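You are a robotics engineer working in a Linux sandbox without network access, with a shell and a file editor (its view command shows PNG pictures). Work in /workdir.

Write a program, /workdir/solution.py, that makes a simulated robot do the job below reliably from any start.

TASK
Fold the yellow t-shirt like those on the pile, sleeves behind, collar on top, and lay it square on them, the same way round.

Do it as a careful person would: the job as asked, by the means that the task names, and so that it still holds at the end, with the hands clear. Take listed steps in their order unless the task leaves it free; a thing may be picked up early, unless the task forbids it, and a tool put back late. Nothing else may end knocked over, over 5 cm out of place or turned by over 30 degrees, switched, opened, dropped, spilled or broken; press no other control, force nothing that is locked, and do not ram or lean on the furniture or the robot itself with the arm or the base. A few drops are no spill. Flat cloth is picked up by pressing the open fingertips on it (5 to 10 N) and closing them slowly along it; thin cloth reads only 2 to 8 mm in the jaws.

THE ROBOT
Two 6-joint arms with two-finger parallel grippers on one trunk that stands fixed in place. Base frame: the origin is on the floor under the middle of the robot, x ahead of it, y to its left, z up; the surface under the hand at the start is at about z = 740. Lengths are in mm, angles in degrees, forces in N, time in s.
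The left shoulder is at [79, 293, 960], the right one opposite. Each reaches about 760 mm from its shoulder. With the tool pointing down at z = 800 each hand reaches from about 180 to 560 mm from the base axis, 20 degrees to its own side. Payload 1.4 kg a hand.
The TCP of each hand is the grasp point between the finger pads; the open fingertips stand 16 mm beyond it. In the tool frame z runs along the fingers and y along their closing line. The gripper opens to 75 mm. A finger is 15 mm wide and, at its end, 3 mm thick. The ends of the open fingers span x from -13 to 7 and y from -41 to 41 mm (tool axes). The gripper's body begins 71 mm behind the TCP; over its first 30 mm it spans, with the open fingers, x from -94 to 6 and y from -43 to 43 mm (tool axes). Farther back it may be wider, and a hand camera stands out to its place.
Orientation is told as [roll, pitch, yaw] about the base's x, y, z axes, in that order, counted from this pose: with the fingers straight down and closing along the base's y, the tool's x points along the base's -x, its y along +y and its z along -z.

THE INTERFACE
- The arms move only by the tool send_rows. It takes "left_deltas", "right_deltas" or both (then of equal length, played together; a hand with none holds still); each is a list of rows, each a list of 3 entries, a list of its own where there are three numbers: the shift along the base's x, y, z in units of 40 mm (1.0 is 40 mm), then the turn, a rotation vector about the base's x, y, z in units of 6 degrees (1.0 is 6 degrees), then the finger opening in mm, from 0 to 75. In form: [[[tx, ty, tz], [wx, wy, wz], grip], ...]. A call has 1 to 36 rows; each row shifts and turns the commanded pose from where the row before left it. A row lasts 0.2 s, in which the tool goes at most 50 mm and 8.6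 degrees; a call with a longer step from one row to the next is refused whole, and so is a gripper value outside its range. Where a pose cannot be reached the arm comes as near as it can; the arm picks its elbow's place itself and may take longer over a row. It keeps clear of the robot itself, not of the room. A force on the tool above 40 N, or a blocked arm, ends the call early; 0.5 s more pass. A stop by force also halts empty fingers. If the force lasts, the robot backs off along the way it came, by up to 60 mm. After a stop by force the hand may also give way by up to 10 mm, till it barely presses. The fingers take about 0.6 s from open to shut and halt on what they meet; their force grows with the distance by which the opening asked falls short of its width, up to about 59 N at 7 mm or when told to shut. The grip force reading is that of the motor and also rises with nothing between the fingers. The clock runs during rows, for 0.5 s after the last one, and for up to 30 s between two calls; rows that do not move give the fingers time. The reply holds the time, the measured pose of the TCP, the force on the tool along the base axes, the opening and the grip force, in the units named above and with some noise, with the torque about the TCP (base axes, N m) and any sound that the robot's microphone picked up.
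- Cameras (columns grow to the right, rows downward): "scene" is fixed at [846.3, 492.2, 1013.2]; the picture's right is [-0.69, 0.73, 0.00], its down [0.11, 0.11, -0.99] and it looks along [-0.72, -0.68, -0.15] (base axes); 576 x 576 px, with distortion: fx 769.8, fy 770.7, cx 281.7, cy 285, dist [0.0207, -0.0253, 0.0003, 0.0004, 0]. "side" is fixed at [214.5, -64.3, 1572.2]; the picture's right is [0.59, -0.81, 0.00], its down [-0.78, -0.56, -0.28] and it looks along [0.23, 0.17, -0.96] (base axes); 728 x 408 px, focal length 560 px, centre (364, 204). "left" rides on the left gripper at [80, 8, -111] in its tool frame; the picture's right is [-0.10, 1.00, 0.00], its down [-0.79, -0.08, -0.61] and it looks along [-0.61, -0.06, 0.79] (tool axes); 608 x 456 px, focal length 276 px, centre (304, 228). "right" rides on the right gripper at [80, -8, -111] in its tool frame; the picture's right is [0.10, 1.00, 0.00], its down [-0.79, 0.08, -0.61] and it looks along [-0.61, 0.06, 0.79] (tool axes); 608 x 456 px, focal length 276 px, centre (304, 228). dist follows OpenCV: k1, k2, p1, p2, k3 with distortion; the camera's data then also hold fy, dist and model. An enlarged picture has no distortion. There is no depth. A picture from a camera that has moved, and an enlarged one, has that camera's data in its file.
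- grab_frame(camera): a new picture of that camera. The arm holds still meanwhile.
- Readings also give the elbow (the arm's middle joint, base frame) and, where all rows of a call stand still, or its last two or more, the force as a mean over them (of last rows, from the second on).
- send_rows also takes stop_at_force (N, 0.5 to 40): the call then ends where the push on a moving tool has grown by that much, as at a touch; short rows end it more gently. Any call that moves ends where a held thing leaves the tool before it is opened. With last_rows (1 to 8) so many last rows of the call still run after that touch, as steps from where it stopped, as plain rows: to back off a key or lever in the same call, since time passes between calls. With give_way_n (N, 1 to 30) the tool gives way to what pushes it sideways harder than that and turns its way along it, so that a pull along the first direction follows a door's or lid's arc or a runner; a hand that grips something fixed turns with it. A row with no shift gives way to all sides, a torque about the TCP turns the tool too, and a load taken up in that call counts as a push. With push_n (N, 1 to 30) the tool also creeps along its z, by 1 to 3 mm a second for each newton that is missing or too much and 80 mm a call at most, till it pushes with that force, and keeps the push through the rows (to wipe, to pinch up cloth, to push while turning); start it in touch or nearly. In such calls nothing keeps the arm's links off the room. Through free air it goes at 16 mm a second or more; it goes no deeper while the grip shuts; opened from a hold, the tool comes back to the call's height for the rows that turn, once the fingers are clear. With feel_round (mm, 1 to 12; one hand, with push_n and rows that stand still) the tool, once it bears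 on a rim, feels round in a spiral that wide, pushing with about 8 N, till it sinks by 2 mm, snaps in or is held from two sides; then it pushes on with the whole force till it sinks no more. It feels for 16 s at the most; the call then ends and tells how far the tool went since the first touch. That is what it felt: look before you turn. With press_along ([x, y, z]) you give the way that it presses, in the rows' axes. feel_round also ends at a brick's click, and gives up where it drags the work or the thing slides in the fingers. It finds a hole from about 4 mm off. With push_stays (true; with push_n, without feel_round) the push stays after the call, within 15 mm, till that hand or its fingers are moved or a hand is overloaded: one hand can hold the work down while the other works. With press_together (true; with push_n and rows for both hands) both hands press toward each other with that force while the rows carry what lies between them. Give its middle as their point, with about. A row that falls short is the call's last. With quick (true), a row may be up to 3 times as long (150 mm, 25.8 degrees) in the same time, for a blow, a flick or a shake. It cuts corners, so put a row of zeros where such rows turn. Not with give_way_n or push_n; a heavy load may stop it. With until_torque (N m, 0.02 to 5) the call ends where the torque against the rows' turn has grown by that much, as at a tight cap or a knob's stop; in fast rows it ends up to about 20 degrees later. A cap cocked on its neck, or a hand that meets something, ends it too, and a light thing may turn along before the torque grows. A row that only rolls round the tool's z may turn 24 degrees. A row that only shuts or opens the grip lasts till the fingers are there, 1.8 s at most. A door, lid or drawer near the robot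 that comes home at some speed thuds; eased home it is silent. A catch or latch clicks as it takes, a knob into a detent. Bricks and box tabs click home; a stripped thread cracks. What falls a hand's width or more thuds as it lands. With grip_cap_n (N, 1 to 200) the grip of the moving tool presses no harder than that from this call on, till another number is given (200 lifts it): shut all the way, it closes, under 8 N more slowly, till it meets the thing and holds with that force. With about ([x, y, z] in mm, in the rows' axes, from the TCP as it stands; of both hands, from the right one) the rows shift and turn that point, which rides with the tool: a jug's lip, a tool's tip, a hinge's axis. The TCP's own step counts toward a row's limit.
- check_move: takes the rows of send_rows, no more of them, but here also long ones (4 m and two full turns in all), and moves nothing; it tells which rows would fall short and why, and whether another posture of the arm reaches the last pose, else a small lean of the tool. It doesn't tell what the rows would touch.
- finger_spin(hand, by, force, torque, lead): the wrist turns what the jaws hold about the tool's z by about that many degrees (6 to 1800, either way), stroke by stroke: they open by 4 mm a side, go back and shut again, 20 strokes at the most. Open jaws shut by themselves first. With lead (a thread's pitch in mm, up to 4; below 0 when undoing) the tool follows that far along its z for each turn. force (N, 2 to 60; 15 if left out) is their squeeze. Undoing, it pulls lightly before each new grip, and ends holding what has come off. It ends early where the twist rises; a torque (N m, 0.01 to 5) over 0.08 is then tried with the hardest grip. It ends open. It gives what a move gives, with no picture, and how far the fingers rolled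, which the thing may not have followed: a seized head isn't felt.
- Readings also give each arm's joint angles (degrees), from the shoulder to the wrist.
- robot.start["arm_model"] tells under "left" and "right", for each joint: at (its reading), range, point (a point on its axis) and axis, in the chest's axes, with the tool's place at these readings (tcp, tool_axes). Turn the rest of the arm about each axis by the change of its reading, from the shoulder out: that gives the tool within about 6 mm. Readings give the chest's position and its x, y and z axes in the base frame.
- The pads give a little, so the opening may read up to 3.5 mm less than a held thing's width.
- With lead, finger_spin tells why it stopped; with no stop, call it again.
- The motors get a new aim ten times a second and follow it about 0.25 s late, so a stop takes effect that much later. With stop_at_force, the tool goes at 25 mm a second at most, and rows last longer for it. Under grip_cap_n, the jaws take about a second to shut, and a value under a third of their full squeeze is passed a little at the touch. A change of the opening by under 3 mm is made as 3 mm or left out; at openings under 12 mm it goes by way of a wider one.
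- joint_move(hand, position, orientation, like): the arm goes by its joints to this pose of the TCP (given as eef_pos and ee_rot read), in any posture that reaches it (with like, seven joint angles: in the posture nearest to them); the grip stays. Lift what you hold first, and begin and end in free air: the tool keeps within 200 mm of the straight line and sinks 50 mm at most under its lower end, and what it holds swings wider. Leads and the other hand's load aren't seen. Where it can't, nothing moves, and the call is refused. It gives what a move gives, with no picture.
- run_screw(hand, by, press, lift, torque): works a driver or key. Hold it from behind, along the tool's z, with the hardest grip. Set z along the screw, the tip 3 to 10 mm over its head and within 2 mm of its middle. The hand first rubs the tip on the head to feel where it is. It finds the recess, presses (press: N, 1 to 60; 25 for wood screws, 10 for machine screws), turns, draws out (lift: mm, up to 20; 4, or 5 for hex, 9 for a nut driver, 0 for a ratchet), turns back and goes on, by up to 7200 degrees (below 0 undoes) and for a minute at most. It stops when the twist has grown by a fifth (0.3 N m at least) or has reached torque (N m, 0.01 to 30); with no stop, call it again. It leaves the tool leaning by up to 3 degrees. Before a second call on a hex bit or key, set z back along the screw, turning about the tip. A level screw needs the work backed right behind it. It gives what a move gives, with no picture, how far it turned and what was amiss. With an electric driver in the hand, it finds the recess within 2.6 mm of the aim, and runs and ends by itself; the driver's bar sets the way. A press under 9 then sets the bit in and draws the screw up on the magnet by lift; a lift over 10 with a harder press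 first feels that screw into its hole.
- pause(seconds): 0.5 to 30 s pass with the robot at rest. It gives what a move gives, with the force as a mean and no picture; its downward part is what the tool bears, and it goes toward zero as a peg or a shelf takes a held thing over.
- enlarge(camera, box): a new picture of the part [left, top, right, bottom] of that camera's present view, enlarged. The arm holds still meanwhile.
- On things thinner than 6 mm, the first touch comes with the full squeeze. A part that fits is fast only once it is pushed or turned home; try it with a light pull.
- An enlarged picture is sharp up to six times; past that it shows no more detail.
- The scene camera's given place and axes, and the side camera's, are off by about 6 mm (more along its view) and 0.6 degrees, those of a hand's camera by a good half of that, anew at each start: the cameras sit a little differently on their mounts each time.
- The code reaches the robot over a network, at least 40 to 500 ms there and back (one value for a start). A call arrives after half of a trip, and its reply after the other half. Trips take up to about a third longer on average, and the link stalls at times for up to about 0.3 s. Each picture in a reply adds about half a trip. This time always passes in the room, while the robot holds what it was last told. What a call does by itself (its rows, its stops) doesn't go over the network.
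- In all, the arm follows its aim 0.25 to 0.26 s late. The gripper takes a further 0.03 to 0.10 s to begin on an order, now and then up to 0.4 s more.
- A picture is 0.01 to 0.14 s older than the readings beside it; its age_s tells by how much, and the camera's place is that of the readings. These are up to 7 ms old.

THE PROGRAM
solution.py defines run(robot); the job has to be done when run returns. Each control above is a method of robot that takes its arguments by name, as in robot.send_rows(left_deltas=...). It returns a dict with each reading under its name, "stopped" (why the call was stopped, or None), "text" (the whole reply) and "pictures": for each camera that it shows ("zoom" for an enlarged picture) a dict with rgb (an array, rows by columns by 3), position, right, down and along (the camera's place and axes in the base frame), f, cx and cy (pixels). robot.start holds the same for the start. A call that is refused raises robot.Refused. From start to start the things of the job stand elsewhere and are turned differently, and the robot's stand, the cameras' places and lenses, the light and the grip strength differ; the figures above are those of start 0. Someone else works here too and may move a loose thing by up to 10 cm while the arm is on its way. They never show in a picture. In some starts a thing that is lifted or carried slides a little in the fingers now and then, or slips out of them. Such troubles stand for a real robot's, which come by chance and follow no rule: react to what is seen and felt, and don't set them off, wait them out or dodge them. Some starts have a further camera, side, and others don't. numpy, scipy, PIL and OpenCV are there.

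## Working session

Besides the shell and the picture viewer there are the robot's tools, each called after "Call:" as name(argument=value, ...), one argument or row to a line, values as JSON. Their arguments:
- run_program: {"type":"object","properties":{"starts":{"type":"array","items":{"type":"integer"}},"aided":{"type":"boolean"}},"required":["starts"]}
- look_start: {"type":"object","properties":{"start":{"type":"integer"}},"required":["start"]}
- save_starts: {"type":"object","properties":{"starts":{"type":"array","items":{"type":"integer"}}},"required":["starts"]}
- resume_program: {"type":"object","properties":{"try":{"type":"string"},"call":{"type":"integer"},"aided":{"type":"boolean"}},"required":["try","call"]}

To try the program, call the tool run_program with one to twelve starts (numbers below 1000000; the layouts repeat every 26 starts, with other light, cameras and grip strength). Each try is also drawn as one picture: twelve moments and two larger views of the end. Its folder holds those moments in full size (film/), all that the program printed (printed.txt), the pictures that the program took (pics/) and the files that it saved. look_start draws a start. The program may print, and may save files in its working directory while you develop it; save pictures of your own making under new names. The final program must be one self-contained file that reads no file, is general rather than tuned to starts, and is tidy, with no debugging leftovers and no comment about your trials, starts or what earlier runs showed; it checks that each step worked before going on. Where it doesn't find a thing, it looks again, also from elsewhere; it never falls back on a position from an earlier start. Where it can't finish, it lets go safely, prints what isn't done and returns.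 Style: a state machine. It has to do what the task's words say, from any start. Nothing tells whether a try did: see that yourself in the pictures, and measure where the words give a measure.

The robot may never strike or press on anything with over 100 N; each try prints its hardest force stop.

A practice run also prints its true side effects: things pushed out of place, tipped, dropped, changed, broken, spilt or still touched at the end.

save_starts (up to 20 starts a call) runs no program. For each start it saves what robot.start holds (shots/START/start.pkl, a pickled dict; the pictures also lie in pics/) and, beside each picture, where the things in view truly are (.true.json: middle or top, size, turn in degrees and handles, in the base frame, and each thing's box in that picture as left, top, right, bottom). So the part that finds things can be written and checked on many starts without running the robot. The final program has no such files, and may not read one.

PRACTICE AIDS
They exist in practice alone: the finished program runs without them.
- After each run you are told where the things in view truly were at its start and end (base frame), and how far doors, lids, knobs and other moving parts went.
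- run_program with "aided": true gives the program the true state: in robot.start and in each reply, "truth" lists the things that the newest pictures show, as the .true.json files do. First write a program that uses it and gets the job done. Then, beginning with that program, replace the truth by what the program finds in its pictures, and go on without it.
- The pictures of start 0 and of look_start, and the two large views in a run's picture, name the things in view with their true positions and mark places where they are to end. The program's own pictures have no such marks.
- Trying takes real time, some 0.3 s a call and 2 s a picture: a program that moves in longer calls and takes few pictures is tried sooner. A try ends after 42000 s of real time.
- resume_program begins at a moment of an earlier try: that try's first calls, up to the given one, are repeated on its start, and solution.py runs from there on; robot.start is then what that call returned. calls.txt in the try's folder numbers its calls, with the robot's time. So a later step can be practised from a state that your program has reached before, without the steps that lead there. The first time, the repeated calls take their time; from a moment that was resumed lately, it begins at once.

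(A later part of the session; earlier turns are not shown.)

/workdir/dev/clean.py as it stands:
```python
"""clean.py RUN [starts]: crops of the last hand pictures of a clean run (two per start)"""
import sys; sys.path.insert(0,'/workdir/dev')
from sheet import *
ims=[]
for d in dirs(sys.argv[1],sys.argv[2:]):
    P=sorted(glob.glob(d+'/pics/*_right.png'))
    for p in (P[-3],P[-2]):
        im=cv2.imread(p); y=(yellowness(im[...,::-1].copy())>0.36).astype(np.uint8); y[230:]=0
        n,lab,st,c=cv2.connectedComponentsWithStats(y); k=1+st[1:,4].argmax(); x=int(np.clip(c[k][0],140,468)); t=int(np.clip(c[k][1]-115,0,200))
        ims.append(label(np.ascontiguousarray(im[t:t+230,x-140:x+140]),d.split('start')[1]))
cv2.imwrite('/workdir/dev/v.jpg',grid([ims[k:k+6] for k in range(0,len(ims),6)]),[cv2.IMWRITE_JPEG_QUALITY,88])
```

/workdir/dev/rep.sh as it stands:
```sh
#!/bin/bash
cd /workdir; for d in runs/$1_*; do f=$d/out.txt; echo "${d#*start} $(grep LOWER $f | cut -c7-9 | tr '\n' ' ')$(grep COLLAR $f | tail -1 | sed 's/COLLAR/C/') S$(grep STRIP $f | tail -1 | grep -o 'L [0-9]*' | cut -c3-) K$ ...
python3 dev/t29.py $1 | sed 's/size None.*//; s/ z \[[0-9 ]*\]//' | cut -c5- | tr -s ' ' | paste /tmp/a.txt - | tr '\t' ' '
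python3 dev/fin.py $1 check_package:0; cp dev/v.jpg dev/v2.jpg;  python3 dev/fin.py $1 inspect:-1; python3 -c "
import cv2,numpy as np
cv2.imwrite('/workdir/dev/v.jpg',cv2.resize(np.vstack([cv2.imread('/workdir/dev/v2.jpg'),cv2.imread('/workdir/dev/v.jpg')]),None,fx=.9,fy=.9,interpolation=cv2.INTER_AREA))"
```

Call:
run_program(
  starts=[2938,2939,2940,2941,2942,2943,2944,2945,2946,2947,2948,2949],
)

```text
start 2938: the program ran to its end; ended at 305 s after 257 calls; force stops 0; side effects: none; picture: runs/052_start2938/film.png
truly, at the start (base frame, mm): yellow t-shirt middle [519.0, 19.0, 742.0], its own corners (two of the hem, then the upper outer ends) [[313.0, -178.0, 742.0], [266.0, 151.0, 742.0], [597.0, 285.0, 743.0], [668.0, -215.0, 743.0]], the middle of its top edge [720.0, 48.0, 742.0], 100% lying open; folded yellow t-shirt middle [456.0, -315.0, 792.0], turned -99.0 degrees; folded yellow t-shirt middle [458.0, -329.0, 771.0], turned -98.0 degrees; folded yellow t-shirt middle [464.0, -325.0, 750.0], turned -100.0 degrees
truly, at the end (base frame, mm): yellow t-shirt middle [445.0, -312.0, 815.0], its own corners (two of the hem, then the upper outer ends) [[540.0, -290.0, 816.0], [529.0, -377.0, 813.0], [462.0, -276.0, 811.0], [455.0, -367.0, 816.0]], the middle of its top edge [554.0, -325.0, 809.0], 27% lying open; folded yellow t-shirt middle [456.0, -315.0, 792.0], turned -99.0 degrees; folded yellow t-shirt middle [458.0, -329.0, 771.0], turned -98.0 degrees; folded yellow t-shirt middle [464.0, -325.0, 750.0], turned -100.0 degrees
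The shirt lies folded on the pile.

start 2939: the program ran to its end; ended at 289 s after 226 calls; force stops 0; side effects: none; picture: runs/052_start2939/film.png
truly, at the start (base frame, mm): yellow t-shirt middle [446.0, 55.0, 742.0], its own corners (two of the hem, then the upper outer ends) [[226.0, -126.0, 742.0], [204.0, 206.0, 742.0], [544.0, 315.0, 743.0], [577.0, -189.0, 743.0]], the middle of its top edge [648.0, 69.0, 742.0], 100% lying open; folded yellow t-shirt middle [297.0, -369.0, 792.0], turned -99.0 degrees; folded yellow t-shirt middle [299.0, -382.0, 771.0], turned -98.0 degrees; folded yellow t-shirt middle [305.0, -378.0, 750.0], turned -101.0 degrees
truly, at the end (base frame, mm): yellow t-shirt middle [282.0, -365.0, 815.0], its own corners (two of the hem, then the upper outer ends) [[388.0, -341.0, 815.0], [368.0, -408.0, 818.0], [298.0, -312.0, 811.0], [301.0, -418.0, 816.0]], the middle of its top edge [387.0, -382.0, 808.0], 27% lying open; folded yellow t-shirt middle [297.0, -369.0, 792.0], turned -99.0 degrees; folded yellow t-shirt middle [299.0, -382.0, 771.0], turned -98.0 degrees; folded yellow t-shirt middle [305.0, -378.0, 750.0], turned -101.0 degrees
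The shirt lies folded on the pile.

start 2940: the program ran to its end; ended at 289 s after 256 calls; force stops 0; side effects: none; picture: runs/052_start2940/film.png
truly, at the start (base frame, mm): yellow t-shirt middle [498.0, 139.0, 742.0], its own corners (two of the hem, then the upper outer ends) [[315.0, -81.0, 742.0], [232.0, 242.0, 742.0], [546.0, 412.0, 743.0], [672.0, -77.0, 743.0]], the middle of its top edge [694.0, 189.0, 742.0], 100% lying open; folded yellow t-shirt middle [540.0, -360.0, 792.0], turned -93.0 degrees
truly, at the end (base frame, mm): yellow t-shirt middle [519.0, -367.0, 815.0], its own corners (two of the hem, then the upper outer ends) [[616.0, -318.0, 814.0], [618.0, -396.0, 815.0], [537.0, -373.0, 807.0], [542.0, -407.0, 817.0]], the middle of its top edge [623.0, -371.0, 808.0], 28% lying open; folded yellow t-shirt middle [540.0, -360.0, 792.0], turned -93.0 degrees; folded yellow t-shirt middle [544.0, -369.0, 771.0], turned -91.0 degrees; folded yellow t-shirt middle [549.0, -365.0, 750.0], turned -94.0 degrees
The shirt lies folded on the pile.

start 2941: the program ran to its end; ended at 315 s after 260 calls; force stops 0; side effects: none; picture: runs/052_start2941/film.png
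truly, at the start (base frame, mm): yellow t-shirt middle [415.0, -22.0, 742.0], its own corners (two of the hem, then the upper outer ends) [[170.0, -168.0, 742.0], [198.0, 164.0, 742.0], [551.0, 220.0, 743.0], [508.0, -283.0, 743.0]], the middle of its top edge [617.0, -38.0, 742.0], 100% lying open; folded yellow t-shirt middle [382.0, -492.0, 792.0], turned -72.0 degrees; folded yellow t-shirt middle [388.0, -497.0, 771.0], turned -71.0 degrees; folded yellow t-shirt middle [391.0, -488.0, 750.0], turned -73.0 degrees
truly, at the end (base frame, mm): yellow t-shirt middle [370.0, -497.0, 817.0], its own corners (two of the hem, then the upper outer ends) [[444.0, -424.0, 815.0], [465.0, -489.0, 815.0], [361.0, -472.0, 812.0], [392.0, -505.0, 812.0]], the middle of its top edge [470.0, -453.0, 804.0], 27% lying open; folded yellow t-shirt middle [381.0, -492.0, 792.0], turned -71.0 degrees; folded yellow t-shirt middle [388.0, -498.0, 771.0], turned -70.0 degrees; folded yellow t-shirt middle [391.0, -488.0, 750.0], turned -73.0 degrees
The shirt lies folded on the pile.

start 2942: the program ran to its end; ended at 305 s after 261 calls; force stops 0; side effects: none; picture: runs/052_start2942/film.png
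truly, at the start (base frame, mm): yellow t-shirt middle [430.0, 33.0, 742.0], its own corners (two of the hem, then the upper outer ends) [[202.0, -138.0, 742.0], [195.0, 195.0, 742.0], [540.0, 288.0, 743.0], [550.0, -217.0, 743.0]], the middle of its top edge [633.0, 37.0, 742.0], 100% lying open; folded yellow t-shirt middle [444.0, -409.0, 792.0], turned -104.0 degrees; folded yellow t-shirt middle [445.0, -422.0, 771.0], turned -103.0 degrees; folded yellow t-shirt middle [451.0, -415.0, 750.0], turned -106.0 degrees
truly, at the end (base frame, mm): yellow t-shirt middle [435.0, -404.0, 814.0], its own corners (two of the hem, then the upper outer ends) [[535.0, -380.0, 812.0], [511.0, -472.0, 813.0], [440.0, -386.0, 807.0], [455.0, -455.0, 816.0]], the middle of its top edge [542.0, -428.0, 804.0], 28% lying open; folded yellow t-shirt middle [444.0, -409.0, 792.0], turned -104.0 degrees; folded yellow t-shirt middle [445.0, -422.0, 771.0], turned -103.0 degrees; folded yellow t-shirt middle [451.0, -415.0, 750.0], turned -106.0 degrees
The shirt lies folded on the pile.

start 2943: the program ran to its end; ended at 365 s after 312 calls; force stops 0; side effects: none; picture: runs/052_start2943/film.png
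truly, at the start (base frame, mm): yellow t-shirt middle [464.0, 90.0, 742.0], its own corners (two of the hem, then the upper outer ends) [[223.0, -62.0, 742.0], [243.0, 270.0, 742.0], [594.0, 335.0, 743.0], [563.0, -169.0, 743.0]], the middle of its top edge [667.0, 77.0, 742.0], 100% lying open; folded yellow t-shirt middle [367.0, -347.0, 792.0], turned -96.0 degrees; folded yellow t-shirt middle [370.0, -358.0, 771.0], turned -95.0 degrees; folded yellow t-shirt middle [376.0, -355.0, 750.0], turned -98.0 degrees
truly, at the end (base frame, mm): yellow t-shirt middle [354.0, -339.0, 815.0], its own corners (two of the hem, then the upper outer ends) [[442.0, -307.0, 817.0], [444.0, -373.0, 810.0], [379.0, -290.0, 811.0], [382.0, -391.0, 818.0]], the middle of its top edge [455.0, -351.0, 808.0], 26% lying open; folded yellow t-shirt middle [367.0, -347.0, 792.0], turned -96.0 degrees; folded yellow t-shirt middle [370.0, -358.0, 771.0], turned -95.0 degrees; folded yellow t-shirt middle [376.0, -355.0, 750.0], turned -98.0 degrees
Trouble in lay_on: the jaws do not hold all layers of the shirt
The shirt lies folded on the pile.

start 2944: the program ran to its end; ended at 268 s after 231 calls; force stops 0; side effects: none; picture: runs/052_start2944/film.png
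truly, at the start (base frame, mm): yellow t-shirt middle [476.0, 107.0, 742.0], its own corners (two of the hem, then the upper outer ends) [[298.0, -116.0, 742.0], [208.0, 204.0, 742.0], [517.0, 381.0, 743.0], [655.0, -105.0, 743.0]], the middle of its top edge [671.0, 162.0, 742.0], 100% lying open; folded yellow t-shirt middle [319.0, -292.0, 792.0], turned -79.0 degrees; folded yellow t-shirt middle [325.0, -293.0, 771.0], turned -78.0 degrees; folded yellow t-shirt middle [329.0, -286.0, 750.0], turned -81.0 degrees
truly, at the end (base frame, mm): yellow t-shirt middle [310.0, -301.0, 815.0], its own corners (two of the hem, then the upper outer ends) [[399.0, -234.0, 811.0], [410.0, -314.0, 815.0], [300.0, -275.0, 807.0], [345.0, -340.0, 822.0]], the middle of its top edge [414.0, -283.0, 808.0], 27% lying open; folded yellow t-shirt middle [319.0, -292.0, 792.0], turned -79.0 degrees; folded yellow t-shirt middle [325.0, -293.0, 771.0], turned -78.0 degrees; folded yellow t-shirt middle [329.0, -286.0, 750.0], turned -81.0 degrees
The shirt lies folded on the pile.

start 2945: the program ran to its end; ended at 347 s after 257 calls; force stops 0; side effects: none; picture: runs/052_start2945/film.png
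truly, at the start (base frame, mm): yellow t-shirt middle [489.0, -36.0, 742.0], its own corners (two of the hem, then the upper outer ends) [[241.0, -177.0, 742.0], [276.0, 154.0, 742.0], [630.0, 203.0, 743.0], [577.0, -299.0, 743.0]], the middle of its top edge [691.0, -57.0, 742.0], 100% lying open; folded yellow t-shirt middle [344.0, -413.0, 792.0], turned -75.0 degrees; folded yellow t-shirt middle [351.0, -417.0, 771.0], turned -74.0 degrees; folded yellow t-shirt middle [355.0, -407.0, 750.0], turned -77.0 degrees
truly, at the end (base frame, mm): yellow t-shirt middle [328.0, -415.0, 816.0], its own corners (two of the hem, then the upper outer ends) [[427.0, -355.0, 816.0], [434.0, -420.0, 817.0], [316.0, -373.0, 811.0], [362.0, -465.0, 817.0]], the middle of its top edge [431.0, -395.0, 817.0], 27% lying open; folded yellow t-shirt middle [344.0, -413.0, 792.0], turned -75.0 degrees; folded yellow t-shirt middle [351.0, -417.0, 771.0], turned -74.0 degrees; folded yellow t-shirt middle [355.0, -407.0, 750.0], turned -77.0 degrees
The shirt lies folded on the pile.

start 2946: the program ran to its end; ended at 260 s after 231 calls; force stops 0; side effects: none; picture: runs/052_start2946/film.png
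truly, at the start (base frame, mm): yellow t-shirt middle [476.0, 73.0, 742.0], its own corners (two of the hem, then the upper outer ends) [[313.0, -161.0, 742.0], [202.0, 153.0, 742.0], [500.0, 349.0, 743.0], [668.0, -127.0, 743.0]], the middle of its top edge [667.0, 141.0, 742.0], 100% lying open; folded yellow t-shirt middle [367.0, -401.0, 792.0], turned -103.0 degrees; folded yellow t-shirt middle [368.0, -414.0, 771.0], turned -102.0 degrees; folded yellow t-shirt middle [374.0, -408.0, 750.0], turned -105.0 degrees
truly, at the end (base frame, mm): yellow t-shirt middle [357.0, -401.0, 817.0], its own corners (two of the hem, then the upper outer ends) [[452.0, -394.0, 814.0], [440.0, -462.0, 812.0], [378.0, -362.0, 811.0], [367.0, -459.0, 822.0]], the middle of its top edge [457.0, -430.0, 808.0], 26% lying open; folded yellow t-shirt middle [367.0, -401.0, 792.0], turned -103.0 degrees; folded yellow t-shirt middle [368.0, -414.0, 771.0], turned -102.0 degrees; folded yellow t-shirt middle [374.0, -408.0, 750.0], turned -105.0 degrees
The shirt lies folded on the pile.

start 2947: the program ran to its end; ended at 358 s after 257 calls; force stops 0; side effects: none; picture: runs/052_start2947/film.png
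truly, at the start (base frame, mm): yellow t-shirt middle [453.0, 81.0, 742.0], its own corners (two of the hem, then the upper outer ends) [[288.0, -152.0, 742.0], [180.0, 163.0, 742.0], [479.0, 357.0, 743.0], [644.0, -120.0, 743.0]], the middle of its top edge [644.0, 147.0, 742.0], 100% lying open; folded yellow t-shirt middle [415.0, -349.0, 792.0], turned -107.0 degrees; folded yellow t-shirt middle [415.0, -359.0, 771.0], turned -106.0 degrees; folded yellow t-shirt middle [422.0, -353.0, 750.0], turned -108.0 degrees
truly, at the end (base frame, mm): yellow t-shirt middle [398.0, -341.0, 815.0], its own corners (two of the hem, then the upper outer ends) [[497.0, -328.0, 812.0], [461.0, -420.0, 814.0], [399.0, -311.0, 809.0], [394.0, -336.0, 815.0]], the middle of its top edge [509.0, -382.0, 804.0], 29% lying open; folded yellow t-shirt middle [415.0, -349.0, 792.0], turned -107.0 degrees; folded yellow t-shirt middle [415.0, -359.0, 771.0], turned -106.0 degrees; folded yellow t-shirt middle [422.0, -353.0, 750.0], turned -108.0 degrees
The shirt lies folded on the pile.

start 2948: the program ran to its end; ended at 276 s after 230 calls; force stops 0; side effects: none; picture: runs/052_start2948/film.png
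truly, at the start (base frame, mm): yellow t-shirt middle [490.0, 60.0, 742.0], its own corners (two of the hem, then the upper outer ends) [[323.0, -171.0, 742.0], [218.0, 145.0, 742.0], [519.0, 336.0, 743.0], [678.0, -143.0, 743.0]], the middle of its top edge [682.0, 124.0, 742.0], 100% lying open; folded yellow t-shirt middle [399.0, -400.0, 792.0], turned -95.0 degrees; folded yellow t-shirt middle [402.0, -410.0, 771.0], turned -94.0 degrees; folded yellow t-shirt middle [407.0, -407.0, 750.0], turned -97.0 degrees
truly, at the end (base frame, mm): yellow t-shirt middle [382.0, -397.0, 816.0], its own corners (two of the hem, then the upper outer ends) [[464.0, -384.0, 811.0], [456.0, -445.0, 812.0], [401.0, -348.0, 811.0], [385.0, -428.0, 811.0]], the middle of its top edge [498.0, -408.0, 804.0], 28% lying open; folded yellow t-shirt middle [399.0, -400.0, 792.0], turned -95.0 degrees; folded yellow t-shirt middle [402.0, -410.0, 771.0], turned -94.0 degrees; folded yellow t-shirt middle [407.0, -407.0, 750.0], turned -97.0 degrees
The shirt lies folded on the pile.

start 2949: the program ran to its end; ended at 366 s after 230 calls; force stops 0; side effects: none; picture: runs/052_start2949/film.png
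truly, at the start (base frame, mm): yellow t-shirt middle [465.0, 112.0, 742.0], its own corners (two of the hem, then the upper outer ends) [[192.0, 28.0, 742.0], [298.0, 344.0, 742.0], [654.0, 315.0, 743.0], [493.0, -164.0, 743.0]], the middle of its top edge [657.0, 48.0, 742.0], 100% lying open; folded yellow t-shirt middle [384.0, -370.0, 792.0], turned -81.0 degrees; folded yellow t-shirt middle [390.0, -371.0, 771.0], turned -79.0 degrees; folded yellow t-shirt middle [395.0, -364.0, 750.0], turned -82.0 degrees
truly, at the end (base frame, mm): yellow t-shirt middle [373.0, -374.0, 815.0], its own corners (two of the hem, then the upper outer ends) [[470.0, -311.0, 812.0], [475.0, -388.0, 817.0], [360.0, -338.0, 811.0], [397.0, -409.0, 816.0]], the middle of its top edge [475.0, -350.0, 812.0], 27% lying open; folded yellow t-shirt middle [384.0, -370.0, 792.0], turned -81.0 degrees; folded yellow t-shirt middle [390.0, -371.0, 771.0], turned -79.0 degrees; folded yellow t-shirt middle [395.0, -364.0, 750.0], turned -82.0 degrees
The shirt lies folded on the pile.
```

```bash
cd /workdir && python3 dev/clean.py 052
```

```text
(no output)
```

View /workdir/dev/v.jpg

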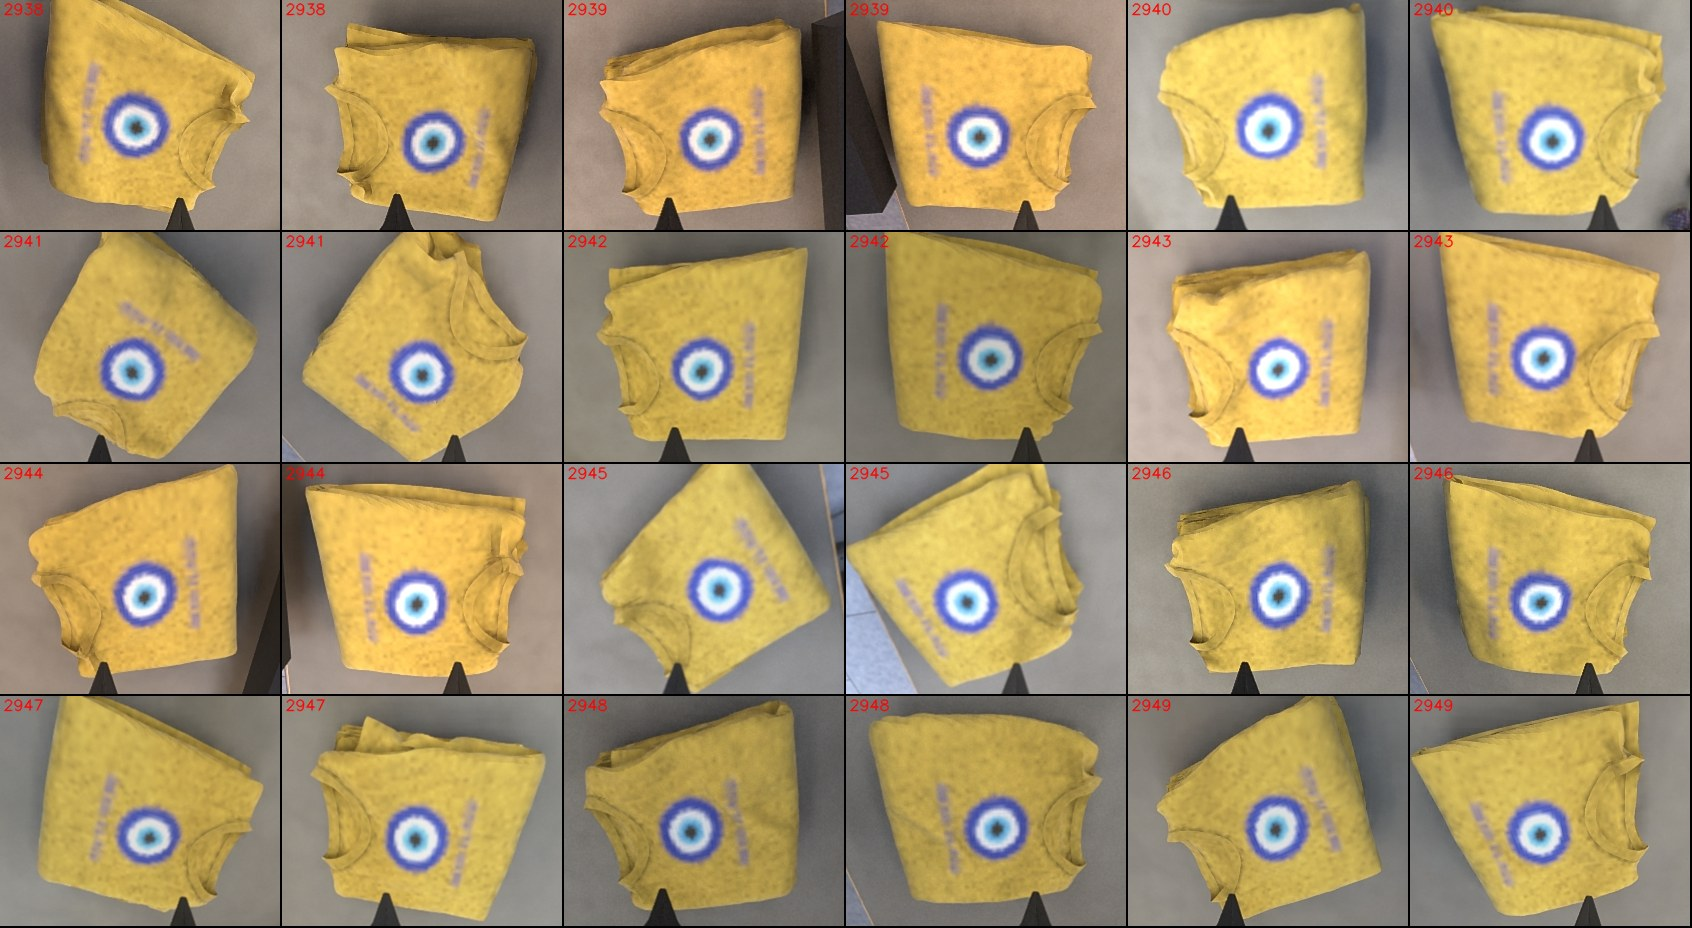

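View /workdir/runs/052_start2940/film.png

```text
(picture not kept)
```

```bash
cd /workdir && cat dev/t29.py; echo ------; cat dev/t33.py; echo ------; cat dev/hook.py; echo -----; cat dev/v0.py; echo ----; cat dev/sheet.py; ls runs/052_start2940 runs/051_start6010; ls dev
```

```text
import sys; sys.path.insert(0,'/workdir/dev')
from sheet import *
for run in sys.argv[1:]:
  for d in dirs(run):
    t=list(truths(d).values())[-1]; f=Frame(*t['pile'][0][:2],t['pile'][1]+90); c=np.array(t['c'])
    m=[l for l in open(d+'/out.txt') if l.startswith('MARK')][-1].strip()
    print(d[-4:],'hem u',f.local(c[:2])[:,0].round().astype(int),'z',c[:2,2],'neck',f.local(np.array(t['neck'])).round().astype(int),int(t['neck'][2]),'c',f.local(np.array(t['centre'])).round().astype(int),int(t['centre'][2]),'top',int(t['top']),'size',np.round(t['size']).astype(int) if t['size'] else None,m)
------
import sys; sys.path.insert(0,'/workdir/dev')
from sheet import *
R=[]
for run in sys.argv[1:]:
  for d in dirs(run):
    L=open(d+'/out.txt').read().split('\n'); num=lambda l:[float(w) for w in re.findall(r'-?\d+\.?\d*',l)]
    a=np.array(num([l for l in L if l.startswith('REP package')][-1])[:12]).reshape(6,2); b=np.array(num([l for l in L if l.startswith('REP final')][-1])[:12]).reshape(6,2)
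    A,B=a-a.mean(0),b-b.mean(0); rot=np.degrees(np.arctan2((A[:,0]*B[:,1]-A[:,1]*B[:,0]).sum(),(A*B).sum()))
    k=[i for i,l in enumerate(L) if l.startswith('SCOOP')][-1]; s=num(L[k-1])[2:]; e=num(L[[i for i,l in enumerate(L) if l.startswith('NOTE lag')][-1]-1])[2:]
    p=num([l for l in L if l.startswith('PILE')][-1]); q=num([l for l in L if l.startswith('PACKAGE')][-1])
    rig,V=load_views(looks(d,'inspect')[-1]); f=Frame(*p[:3])
    R.append((s[4],d[-4:],'pile %4.0f %4.0f %3.0f  spin %3.0f pitch %3.0f end %3.0f roll %2.0f %2.0f | rot %3.0f  dc %3.0f %3.0f dneck %3.0f %3.0f dhemL %3.0f %3.0f dhemR %3.0f %3.0f'%(*p[:3],p[2]-q[2],s[4],e[4],s[3],e[3],rot,*(b-a)[5],*(b-a)[4],*(b-a)[0],*(b-a)[1])))
for r in sorted(R): print(*r[1:])
------


# ---- development harness
import os, glob, pickle, time, traceback
START = int(os.path.basename(os.getcwd()).split('start')[1].split('_')[0]) if 'start' in os.path.basename(os.getcwd()) else 0
OUT = open('out.txt', 'w', buffering=1)
np.set_printoptions(linewidth=200, formatter={'float': lambda v: '%.1f' % v})
def say(*a): print(*a, file=OUT)
RESUME = None; STOP = None; TRACE = (); SNAPS = {}
class Halt(BaseException): pass
class Spy:
    def __init__(s, robot): s.r = robot; s.start = robot.start; s.n = 0; s.truth = {}; s.clock = 0; s.note(robot.start); s.state = ''; s.k = 0
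    def note(s, r):
        for t in r.get('truth') or []:
            if 'own_corners' in t: s.truth['shirt'] = t
            elif 'folded' in t['name'] and t['centre'][2] > 785: s.truth['pile'] = t
    def tell(s, label):
        t = s.truth.get('shirt')
        if t: say('TRUTH', label, dict(c=np.array(t['own_corners']).round().astype(int).tolist(), neck=t['neck'], top=t['top_z'], centre=t.get('centre'), size=t.get('size'), pile=[s.truth.get('pile', {}).get(k) for k in ('centre', 'yaw')]))
    def snap(s, cam, name):
        try: p = s.grab_frame(camera=cam)['pictures'][cam]['rgb']
        except Exception: return
        cv2.imwrite('s_%03d_%s.jpg' % (s.n, name), p[..., ::-1])
    def zoom(s, rig, arm, name):
        x, y = s.box; p = s.enlarge(camera=arm.name, box=[x - 90, y - 70, x + 90, y + 70])['pictures']['zoom']['rgb']
        cv2.imwrite('s_%03d_%s.jpg' % (s.n, name), p[::-1, ::-1, ::-1])
    def __getattr__(s, name):
        f = getattr(s.r, name)
        if name == 'Refused': return f
        def call(**k):
            r = f(**k); s.n += 1; s.note(r)
            if name in ('send_rows', 'joint_move', 'pause'):
                s.clock = r['clock']
                say('  #%d %s t=%.1f' % (s.n, name[:5], r['clock']), *['%s %s %s g%.1f F%s' % (h[0], np.array(r[h + '_eef_pos']), np.array(r[h + '_ee_rot']), r[h + '_finger_gap'], np.array(r[h + '_ft_force'])) for h in ('left', 'right') if h + '_deltas' in k or k.get('hand') == h], r['stopped'] or '', [r[x] for x in r if 'reach' in x] or '')
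            if name == 'check_move' and 'every row is in reach' not in r['text']: say('  #%d check' % s.n, r['text'][:260].replace('\n', ' '))
            return r
        return call
def freeze(o):
    if isinstance(o, Arm): return ('arm', o.name)
    if isinstance(o, (Frame, Pose, Folded, Patch, View)): return ('obj', type(o).__name__, {k: freeze(v) for k, v in o.__dict__.items() if k != 'yellow'})
    if isinstance(o, list): return [freeze(x) for x in o]
    return o
def thaw(o, rig):
    if isinstance(o, tuple) and len(o) and isinstance(o[0], str):
        if o[0] == 'arm': return getattr(rig, o[1])
        if o[0] == 'obj':
            c = globals()[o[1]]; x = c.__new__(c); x.__dict__.update({k: thaw(v, rig) for k, v in o[2].items()})
            if o[1] == 'View': x.yellow = yellowness(x.rgb)
            return x
    if isinstance(o, list): return [thaw(x, rig) for x in o]
    return o
def keep(name, V):
    pickle.dump([(v.arm.name, v.q, v.arm.errors, v.rgb, v.focal, v.centre, v.mount_place, v.mount_axes, v.clear.astype(np.uint8)) for v in V], open('v_%s.pkl' % name, 'wb'))
def report(s, f, label):
    if 'pile' not in s.truth: return
    t, p = s.truth['shirt'], s.truth['pile']; L = lambda q: (f.frame.local(np.array(q, float)) - (f.length / 2, 0)).round().astype(int).tolist()
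    say('REP', label, 'hem', L(t['own_corners'][:2]), 'slv', L(t['own_corners'][2:]), 'neck', L(t['neck']), 'c', L(t['centre']), 'top', int(t['top_z']), *(('pile', L(p['centre']), '%.0f' % wrap(p['yaw'] + 90 - f.frame.angle)) if label != 'package' else ()))
def overhang(job, views):
    pile = job.pile; patch = Patch(views, pile.frame, (110, 0), job.top[2] + 8, ((-120, 340), (-220, 220)))
    right, left = np.median(patch.sides(20, pile.length - 45)[:, 1:], 0) * (-1, 1) - pile.width / 2
    return np.array([-np.median(patch.ends(-60, 60)[:, 1]), patch.collar()[0] - pile.length, right, left])
def mark_of(job, views):
    m = find_print(views, np.r_[job.pile.middle()[:2], job.top[2] + 22])
    return None if m is None else np.r_[job.pile.frame.local(m) - job.pile.frame.local(job.top), m[2] - job.top[2]]
def brief(p): return None if p is None else '%s %.1f L %.0f W %.0f neck %.0f like %.1f' % (p.middle()[:2], p.frame.angle, p.length, p.width, 0, p.likeness)
def after(name, call):
    f = globals()[name]
    def g(*a, **k):
        r = f(*a, **k); call(r, *a, **k); return r
    globals()[name] = g
def looked(V, rig, *a):
    s = rig.robot; s.V = V; s.k += 1; keep('%02d_%s' % (s.k, s.state), V); s.tell('%02d_%s' % (s.k, s.state))
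after('look', looked)
after('fit_shirt', lambda r, *a: say('FIT', r[0].origin[:2], '%.1f share %.2f' % (r[0].angle, r[2])))
after('pinch', lambda r, rig, g: say('PINCH', [(a.name, a.gap) for a in g]))
after('scoop', lambda r, rig, arm, *a: (say('SCOOP', arm.gap, arm.goal.tip)))
_missing = Patch.missing
def missing(p, v): r = _missing(p, v); say('MISSING %.2f' % r); return r
Patch.missing = missing
_smooth = smooth_out
def smooth_out(rig, arm, outward):
    say('NOTE lag', Frame(0, 0, bearing(outward) + 90).local(arm.pose().tip - arm.goal.tip), '%.1f' % (arm.pose().tip[2] - arm.goal.tip[2])); _smooth(rig, arm, outward)
after('collar_path', lambda r, arm, held, strip, length, pull, sideways, lean, roll: arm.side > 0 and say('COLLAR', lean, roll, '%.0f %.0f' % (length, pull)))
after('lower_length', lambda r, V, f: (say('LOWER', r), keep('lower%d' % len(glob.glob('v_lower*')), V)))
_follow = Rig.follow
def follow(rig, paths, **k):
    s = rig.robot
    _follow(rig, paths, **k)
    if s.state in TRACE and s.state != 'lay_on' and any(a.gap > 0.6 and a.goal.grip in (0, 24, 30) for a in paths): s.snap('scene', s.state); s.tell('trace')
Rig.follow = follow
def watched(name):
    f = getattr(Job, name)
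    def state(job):
        s = job.rig.robot; s.state = name; say('STATE', name, 'call', s.n, 't %.0f' % s.clock)
        data = dict(state=name, k=s.k, job={k: freeze(v) for k, v in job.__dict__.items() if k not in ('rig', 'views', 'find_shirt')}, views=freeze(job.views) if name == 'fold_side' and len(job.sides) == 1 else [],
                    arms={a.name: {k: freeze(v) for k, v in a.__dict__.items()} for a in job.rig.arms})
        pickle.dump(data, open('st_%03d_%s.pkl' % (s.n, name), 'wb'))
        if STOP and STOP(job, name): raise Halt()
        try: r = f(job)
        except Exception as e: say('TROUBLE', name, repr(e)); say([t.name for t in traceback.extract_tb(e.__traceback__)][2:]); raise
        if name in ('find_pile', 'check_pile'): say('PILE', brief(job.pile), job.top[2])
        if name in ('check_strip',) or r is not None and r.__name__ == 'draw_in': say('STRIP', brief(job.strip), job.strip.patch.sides(10, 420)[::25, 1:].T.astype(int).tolist())
        if name == 'check_package': say('PACKAGE', brief(job.package))
        if name == 'inspect': say('OVERHANG', overhang(job, s.V)); say('MARK', mark_of(job, s.V)); report(s, job.pile, 'final')
        if name == 'check_package': report(s, job.package, 'package')
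        if name == 'find_shirt': say('ERRORS', job.rig.left.errors, job.rig.right.errors)
        return r
    state.__name__ = name; setattr(Job, name, state)
for _n in [k for k, v in vars(Job).items() if callable(v) and k not in ('__init__', 'run', 'second_look', 'measure_pile', 'fold_lines', 'stage') and v.__code__.co_argcount == 1]: watched(_n)
def variant(k): pass
def run(robot):
    spy = Spy(robot); variant(START // 26); job = None
    if RESUME and type(robot).__name__ != 'Dry':
        folder, call = RESUME(robot.start); path = sorted(glob.glob('/workdir/runs/%s/st_%03d_*.pkl' % (folder, call)), key=os.path.getmtime)[0]; data = pickle.load(open(path, 'rb'))
        spy.start = {**pickle.load(open('/workdir/shots/%d/start.pkl' % (START % 26), 'rb')), **robot.start}; spy.n = call; spy.k = data['k']
        job = Job(spy)
        for a in job.rig.arms: a.__dict__.update({k: thaw(v, job.rig) for k, v in data['arms'][a.name].items()}); a.read(robot.start)
        job.__dict__.update({k: thaw(v, job.rig) for k, v in data['job'].items()}); job.views = thaw(data['views'], job.rig)
        job.visits[data['state']] -= 1; job.find_shirt = getattr(job, data['state'])
    try: (job or Job(spy)).run()
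    except Halt: pass
    except Exception as e: say(traceback.format_exc()); print('CRASH', repr(e)[:150])
-----

----
"""contact sheet: sheet.py RUN kind[,kind] [starts...] ; one column per start, one row per picked look"""
import sys,re,ast; sys.path.insert(0,'/workdir/dev')
from lib import *
exec(open('/workdir/dev/relief.py').read())
def truths(d):
    out={}
    for l in open(d+'/out.txt'):
        if l.startswith('TRUTH') and not l.startswith('TRUTH trace'): out[l.split()[1]]=ast.literal_eval(l[l.index('{'):])
    return out
def top(V,f,span,z,cell=1.25,power=12,one=None):
    us=np.arange(span[0][1],span[0][0],-cell); vs=np.arange(span[1][1],span[1][0],-cell)
    P=f.point(*np.meshgrid(us,vs,indexing='ij'),z); im=0; tot=0
    for v in (V if one is None else [V[one]]):
        px,o=v.project(P),P-v.place
        w=(sample(v.clear,px)>.99)*(o@v.axes[:,2]>30)*(o[...,2]**2/(o**2).sum(-1))**power
        im=im+w[...,None]*sample(v.rgb,px); tot=tot+w
    return np.ascontiguousarray((im/np.maximum(tot,1e-30)[...,None]).astype(np.uint8)[...,::-1])
def label(im,t): cv2.putText(im,t,(3,14),0,0.5,(0,0,255),1,cv2.LINE_AA); return im
def grid(rows):
    h=[max(i.shape[0] for i in r) for r in rows]; W=max(sum(i.shape[1]+2 for i in r) for r in rows); out=np.zeros((sum(h)+2*len(h),W,3),np.uint8); y=0
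    for r,hh in zip(rows,h):
        x=0
        for i in r: out[y:y+i.shape[0],x:x+i.shape[1]]=i; x+=i.shape[1]+2
        y+=hh+2
    return out
def dirs(run,starts=()): return sorted([d for d in glob.glob('/workdir/runs/%s_*'%run) if not starts or d.split('start')[1] in starts],key=lambda d:int(d.split('start')[1]))
def looks(d,kind): return sorted(glob.glob(d+'/v_??_%s.pkl'%kind))
if __name__=='__main__':
    rows=[]
    for spec in sys.argv[2].split(','):
        kind,i=spec.split(':'); row=[]
        for d in dirs(sys.argv[1],sys.argv[3:]):
            L=looks(d,kind)
            try: p=L[int(i)]
            except IndexError: continue
            rig,V=load_views(p); n=d.split('start')[1]
            if kind in('check_side','check_strip','check_flat'):
                x0=250 if kind!='check_strip' else 205
                t=truths(d).get(os.path.basename(p)[2:-4]); y=t['neck'][1] if t else 10
                im=top(V,Frame(x0,y/2+5,0),((0,500),(-135,135)),748,1.9)
            else:
                t=truths(d)[os.path.basename(p)[2:-4]]; c=np.array(t['centre'] if kind!='inspect' else t['pile'][0]); z=765 if kind!='inspect' else 825
                a=0 if kind!='inspect' else t['pile'][1]+90
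                im=top(V,Frame(*c[:2],a),((-150,150),(-140,140)),z,1.6)
            row.append(label(im,n+' '+os.path.basename(p)[2:4]))
        rows.append(row)
    cv2.imwrite('/workdir/dev/v.jpg',grid(rows),[cv2.IMWRITE_JPEG_QUALITY,88])
runs/051_start6010:
calls.txt
film
film.png
out.txt
pics
printed.txt
solution.py
st_000_find_shirt.pkl
st_020_find_pile.pkl
st_036_centre_shirt.pkl
st_046_check_flat.pkl
st_054_centre_shirt.pkl
st_054_fold_side.pkl
st_077_check_side.pkl
st_085_fold_side.pkl
st_108_check_side.pkl
st_116_draw_in.pkl
st_125_check_strip.pkl
st_133_fold_collar.pkl
st_151_check_package.pkl
st_165_line_up.pkl
st_176_check_package.pkl
st_188_line_up.pkl
st_199_check_package.pkl
st_211_check_pile.pkl
st_211_line_up.pkl
st_223_lay_on.pkl
st_240_inspect.pkl
st_252_finish.pkl
v_01_find_shirt.pkl
v_02_find_pile.pkl
v_03_check_flat.pkl
v_04_check_side.pkl
v_05_check_side.pkl
v_06_check_strip.pkl
v_07_check_package.pkl
v_08_check_package.pkl
v_09_check_package.pkl
v_10_check_pile.pkl
v_11_inspect.pkl
v_lower0.pkl

runs/052_start2940:
calls.txt
film
film.png
pics
printed.txt
solution.py
__pycache__
build.sh
camfit.py
clean.py
collar_stats.py
conf.py
crop.py
dbg.py
dry.py
dry_old.py
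e1.py
e10.py
e11.py
e2.py
e3.py
e4.py
e5.py
e6.py
e7.py
e8.py
e9.py
ed.py
ends.py
ends2.py
fin.py
fric.py
gf.pkl
globfit.py
hm.py
hook.py
kin.py
last.sh
lens.py
lib.py
m_right.jpg
m_scene.jpg
m_side.jpg
mont.py
obs.py
pic.py
piles.pkl
relief.py
rep.sh
shear.py
sheet.py
show.py
snaps.py
src_043
src_045
src_051
src_old
src_old2
src_old3
src_old4
src_old5
src_old6
src_old7
src_old8
stiff.py
sum.sh
survey.py
t10.py
t11.py
t12.py
t13.py
t14.py
t15.py
t16.py
t17.py
t18.py
t19.py
t20.py
t21.py
t22.py
t23.py
t24.py
t25.py
t26.py
t27.py
t28.py
t29.py
t3.py
t30.py
t31.py
t32.py
t33.py
t4.py
t5.py
t6.py
t7.py
t8.py
t9.py
t_cal.py
t_mask.py
t_pile.py
t_pile2.py
t_reach.py
t_stereo.py
tpl.py
tplfit.py
v.jpg
v0.py
v1.py
v2.jpg
v2.py
v3.py
v4.py
v5.py
v6.py
v7.py
v8.py
v9.py
widths.py
x1.py
x2.py
x3.py
x4.py
x_parts.py
x_resume.py
x_slide.py
```

```bash
cd /workdir && dev/rep.sh 051; python3 dev/t33.py 051
```

```text
2888 217 C 27 8 206 18 S435 K 201 186 199 189 g7.2 O[-1 2 9 4]  hem u [75 73] neck [ 92 -17] 804 c [-9 -6] 816 top 847 
2928 196 215 C 27 4 193 67 S444 K 197 190 209 190 g6.8 O[-1 -4 1 15]  hem u [90 77] neck [88 4] 814 c [-16 3] 816 top 845 
2931 214 229 C 27 8 202 32 S443 K 213 182 211 184 g6.1 O[-3 -3 7 11]  hem u [91 81] neck [89 5] 810 c [-12 5] 815 top 840 
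6010 220 C 27 8 210 19 S442 K 215 186 212 186 g6.8 O[-3 2 2 0]  hem u [90 83] neck [97 -9] 814 c [-10 0] 816 top 841 
6014 231 223 C 27 8 219 0 S437 K 217 194 215 194 g6.8 O[-7 -0 3 13]  hem u [87 76] neck [98 -9] 804 c [-10 3] 816 top 844 
6022 219 C 27 8 210 21 S442 K 213 190 207 188 g6.7 O[3 -3 4 10]  hem u [71 74] neck [91 12] 804 c [-14 3] 815 top 843 
6034 209 222 C 27 8 198 43 S444 K 213 196 212 192 g6.3 O[1 -2 5 9]  hem u [78 79] neck [90 -6] 809 c [-17 1] 816 top 851 
6038 221 C 27 8 211 19 S444 K 214 196 210 197 g6.3 O[-5 0 1 17]  hem u [84 77] neck [95 1] 804 c [-10 7] 816 top 842 
6055 223 C 27 8 211 16 S444 K 216 192 214 194 g8.1 O[3 -5 4 10]  hem u [85 70] neck [88 -1] 810 c [-16 -3] 815 top 843 
6061 212 221 C 27 8 201 32 S440 K 204 186 206 180 g5.5 7.0 O[1 -5 16 10]  hem u [86 68] neck [81 7] 807 c [-19 -1] 818 top 845 
6067 223 C 27 8 211 16 S443 K 210 184 210 188 g7.6 O[1 -2 4 6]  hem u [84 76] neck [91 0] 806 c [-16 -3] 815 top 841 
6077 216 C 27 8 207 22 S437 K 213 180 211 182 g8.4 O[1 -7 3 11]  hem u [81 51] neck [81 10] 808 c [-19 2] 816 top 846 
2931 pile  503 -577  19  spin  -6 pitch -19 end -39 roll 65 12 | rot   2  dc  -8   8 dneck -10   3 dhemL  -2  27 dhemR -20  12
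6077 pile  503 -576  18  spin  -4 pitch -19 end -39 roll 65 12 | rot   3  dc -14   5 dneck -23  13 dhemL -12  23 dhemR -40  14
6055 pile  504 -500 -30  spin   7 pitch  -6 end -10 roll 60 19 | rot   1  dc  -2   2 dneck  -7   5 dhemL   0  12 dhemR -11   7
2888 pile  538 -357  -2  spin   2 pitch  -5 end -13 roll 60 20 | rot   6  dc -12   1 dneck  44   7 dhemL -14  10 dhemR -21  12
6034 pile  534 -363  -2  spin   3 pitch  -5 end -13 roll 60 20 | rot  -1  dc  -5   4 dneck  -9  -1 dhemL  -6   8 dhemR  -5  -3
6061 pile  375 -501  18  spin   0 pitch  -3 end  -1 roll 56 12 | rot   3  dc   0   4 dneck  -4   6 dhemL   2  19 dhemR -11   0
6014 pile  362 -407 -14  spin   1 pitch  -2 end  -1 roll 58 16 | rot  -4  dc   4  12 dneck  -2  -1 dhemL   6   8 dhemR  -2  -2
6067 pile  429 -343 -16  spin  -1 pitch  -1 end   2 roll 58 19 | rot  -1  dc -16   2 dneck -21   3 dhemL -10  13 dhemR -22   3
2928 pile  431 -395 -31  spin   2 pitch  -1 end   2 roll 57 18 | rot  -3  dc  -7  11 dneck  -9   8 dhemL  -6  17 dhemR -20  -3
6022 pile  434 -395 -31  spin  -1 pitch  -1 end   2 roll 57 18 | rot  -2  dc  -8  10 dneck -11   5 dhemL  -9  12 dhemR -12   2
6010 pile  444 -411 -14  spin   3 pitch  -0 end  -1 roll 59 19 | rot  -1  dc  -5   4 dneck  -8   1 dhemL  -4   4 dhemR  -8   0
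6038 pile  318 -301  10  spin  -1 pitch   1 end  -0 roll 60 18 | rot  -3  dc   6  13 dneck   2   1 dhemL   8  15 dhemR   3  10
```

```bash
cd /workdir && ls shots | head -5; ls shots/0 shots/0/pics; cat shots/0/pics/*side.true.json | head -c 2500; echo; cat shots/0/pics/000_side.json; cat dev/lib.py; cat dev/dry.py
```

```text
0
1
10
11
12
shots/0:
pics
start.pkl

shots/0/pics:
000_left.json
000_left.png
000_left.true.json
000_right.json
000_right.png
000_right.true.json
000_scene.json
000_scene.png
000_scene.true.json
000_side.json
000_side.png
000_side.true.json
{"time_s": 0.0, "things": [{"name": "yellow t-shirt", "centre": [519.0, 19.0, 742.0], "corners": [[266.0, 151.0, 742.0], [313.0, -179.0, 742.0], [668.0, -215.0, 743.0], [597.0, 285.0, 743.0]], "top_z": 748.0, "own_corners": [[313.0, -179.0, 742.0], [266.0, 151.0, 742.0], [597.0, 285.0, 743.0], [668.0, -215.0, 743.0]], "lies_open": 1.0, "neck": [720.0, 47.0, 742.0], "box": [270, 51, 615, 362]}, {"name": "folded yellow t-shirt", "centre": [456.0, -316.0, 792.0], "size": [189.0, 229.0, 21.0], "yaw": -99.0, "tilt": 0, "foot_top_z": [782.0, 802.0], "box": [607, 247, 709, 408]}, {"name": "folded yellow t-shirt", "centre": [458.0, -329.0, 771.0], "size": [189.0, 229.0, 21.0], "yaw": -98.0, "tilt": 0, "foot_top_z": [758.0, 783.0]}, {"name": "folded yellow t-shirt", "centre": [464.0, -325.0, 750.0], "size": [189.0, 229.0, 21.0], "yaw": -100.0, "tilt": 0, "foot_top_z": [738.0, 762.0]}]}
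{"position": [214.5, -64.3, 1572.2], "right": [0.5874, -0.8093, 0.0], "down": [-0.7758, -0.5631, -0.2847], "along": [0.2304, 0.1672, -0.9586], "f": 560.5, "cx": 364.0, "cy": 204.0, "age_s": 0.024}import glob,pickle,sys,os
src=''.join(open(f).read() for f in sorted(glob.glob('/workdir/src/[a-y]_*.py')))
exec(compile(src,'src','exec'))
class FakeRobot:
    def __init__(s,st): s.start=st
def truth_frame(t):
    c=np.array(t['own_corners']);h=(c[0]+c[1])/2
    return Frame(h[0],h[1],bearing(np.array(t['neck'])-h))
np.set_printoptions(linewidth=200,formatter={'float':lambda v:'%6.1f'%v})
def load_views(path, start=None):
    n=int(path.split('_start')[1].split('/')[0]); st=pickle.load(open('/workdir/shots/%d/start.pkl'%(n%26),'rb'))
    rig=Rig(FakeRobot(st)); V=[]
    for name,q,err,rgb,f,c,mp,ma,clear in pickle.load(open(path,'rb')):
        v=View.__new__(View); v.arm=getattr(rig,name); v.arm.errors=err; v.q=q; v.rgb=rgb; v.focal=f; v.centre=c; v.mount_place=mp; v.mount_axes=ma
        v.clear=clear.astype(np.float32); v.yellow=yellowness(rgb); v.locate(); V.append(v)
    return rig,V
_load_views=load_views
def load_views(path, start=None):
    rig,V=_load_views(path)
    if 'balance' in globals():
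        r0,V0=_load_views(sorted(glob.glob(os.path.dirname(path)+'/v_01_*.pkl'))[0]); balance(V0)
        rig.left.tones,rig.right.tones=r0.left.tones,r0.right.tones
    return rig,V
"""kinematic dry run of solution.py with rendered flat shapes"""
import sys,os,pickle,json,numpy as np,cv2,time
n=int(sys.argv[1]);d='/tmp/dry/000_start%d'%n;os.system('rm -rf '+d);os.makedirs(d,exist_ok=True);os.chdir(d)
SRC=os.environ.get('TARGET','/workdir/solution.py')
G={};exec(compile(open(SRC).read(),SRC,'exec'),G);globals().update({k:v for k,v in G.items() if k[0]!='_' and k not in('n','d')})
def folded_shape(L,W=180): return np.array([(0,-W/2),(0,W/2),(L-19,W/2),(L-8,62),(L+3,52),(L-6,38),(L-12,0),(L-6,-38),(L+3,-52),(L-8,-62),(L-19,-W/2)])
class Dry:
    class Refused(Exception): pass
    def __init__(s,n):
        s.start=pickle.load(open('/workdir/shots/%d/start.pkl'%(n%26),'rb'));s.A={h:Arm(h,s.start) for h in('left','right')};s.t=0
        T=[];import glob
        for f in sorted(glob.glob('/workdir/shots/%d/pics/*.true.json'%(n%26))):
            j=json.load(open(f));T+=j if isinstance(j,list) else j.get('things',[])
        s.cmd={h:list(a.chain(a.q)[:2]) for h,a in s.A.items()};s.mount={}
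        for h,a in s.A.items():
            p=s.start['pictures'][h];tcp,tool=s.cmd[h];s.mount[h]=(tool.T@(np.array(p['position'])-tcp),tool.T@np.array([p['right'],p['down'],p['along']]).T,p)
        t=[t for t in T if 'own_corners' in t][0];c=np.array(t['own_corners']);h=(c[0]+c[1])/2
        s.f=Frame(h[0],h[1],bearing(np.array(t['neck'])-h));s.shape=outline(PATTERN);s.z=743;s.mark=False
        x,y,a=pickle.load(open('/workdir/dev/piles.pkl','rb')).get(n%26,(420,-520,-80));s.q=Frame(*(np.array([x,y,0])-110*heading(a+90))[:2],a+90);s.pinched=0
    def reply(s):
        r=dict(clock=s.t,stopped=None,text='')
        for h,a in s.A.items():
            q=np.insert(a.q,2,0);tcp,tool=a.chain(a.q)[:2]
            r.update({h+'_joint angles':q,h+'_finger_gap':max(a.gap,7*s.pinched),h+'_ft_force':[0,0,0],h+'_eef_pos':tcp,h+'_ee_rot':Rotation.from_matrix(tool@TOOL_DOWN.T).as_euler('xyz',degrees=True),h+'_gripper_force':0})
        return r
    def send_rows(s,**k):
        for h,a in s.A.items():
            rows=k.get(h+'_deltas') or []
            assert len(rows)<=36
            for t,w,g in rows:
                assert np.linalg.norm(t)*40<=50 and np.linalg.norm(w)*6<=8.6
                s.cmd[h]=[s.cmd[h][0]+40*np.array(t),from_rotvec(6*np.array(w))@s.cmd[h][1]];a.gap=g
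                tip=s.cmd[h][0]+s.cmd[h][1]@TIP;tip[2]=max(tip[2],743+max(0,abs(s.cmd[h][1][2,1])*g/2-3))
                q=a.solve(Pose(tip,s.cmd[h][1],0),margin=0)
                if q is not None:a.q=q
        s.t+=.5+.2*max(len(v) for x,v in k.items() if 'deltas' in x)
        return s.reply()
    def joint_move(s,hand,like,**k):
        a=s.A[hand];a.q=np.array(like)[JOINTS];s.cmd[hand]=list(a.chain(a.q)[:2]);return s.reply()
    def check_move(s,**k): return dict(text='every row is in reach')
    def pause(s,seconds): return s.reply()
    def grab_frame(s,camera):
        if camera not in s.A: raise s.Refused()
        a=s.A[camera];tcp,tool=a.chain(a.q)[:2];mp,ma,p=s.mount[camera];P=tcp+tool@mp;X=tool@ma
        r,c=np.indices((456,608));rays=np.stack([(c+.5-p['cx'])/p['f'],(r+.5-p['cy'])/p['f'],np.ones(r.shape)],-1)@X.T
        rgb=np.full((456,608,3),120.);disc=np.array([101+27*np.cos(np.arange(24)*.262),27*np.sin(np.arange(24)*.262)]).T
        Y,B=(200,170,60),(90,90,200);layers=[(s.z,s.f,s.shape,Y),(797,s.q,folded_shape(218),Y),(802,s.q,disc,B)]+[(s.z+10,s.f,disc,B)]*s.mark
        for z,f,shape,col in sorted(layers,key=lambda l:l[0]):
            pts=P+rays*(z-P[2])/np.minimum(rays[...,2:],-1e-3);m=np.zeros((1200,1800),np.uint8)
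            cv2.fillPoly(m,[np.round(f.point(*shape.T)[:,1::-1]+(900,0)).astype(np.int32)],255)
            y=cv2.remap(m,(pts[...,1]+900).astype(np.float32),pts[...,0].astype(np.float32),1)[...,None]/255
            rgb=y*col+(1-y)*rgb
        return dict(pictures={camera:dict(p,rgb=rgb.astype(np.uint8),position=P,right=X[:,0],down=X[:,1],along=X[:,2])})
R=Dry(n)
def then(name,call):
    f=G[name]
    def g(*a,**k):
        R.pinched=name in('fold_side','fold_collar','draw_onto');r=f(*a,**k);R.pinched=0;call(*a,**k);return r
    G[name]=g
def slid(rig,start,end,*a): R.f=end
def side(rig,f,s,*a):
    R.shape=R.shape.copy();m=R.shape[:,1]*s>90;R.shape[m,1]=s*90;R.shape[m&(R.shape[:,0]>400),0]=425
    if np.abs(R.shape[:,1]).max()<91:R.shape=folded_shape(440)
def collar(*a): R.f=Frame(*R.f.point(207,0)[:2],R.f.angle+180);R.shape=folded_shape(220);R.z=752;R.mark=True
def shoved(rig,arm,p,a,b,spin,*x): h=R.f.angle+spin*.97;R.f=Frame(*(R.f.point(110,0)+b-a-110*heading(h))[:2],h)
def drawn(*a): R.f=Frame(*R.q.point(0,18)[:2],R.q.angle);R.z=812
for k,v in dict(slide=slid,fold_side=side,fold_collar=collar,shove=shoved,draw_onto=drawn).items():then(k,v)
t=time.time();G['run'](R);print('dry',n,'sim %.0f s, real %.0f s'%(R.t,time.time()-t))
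```

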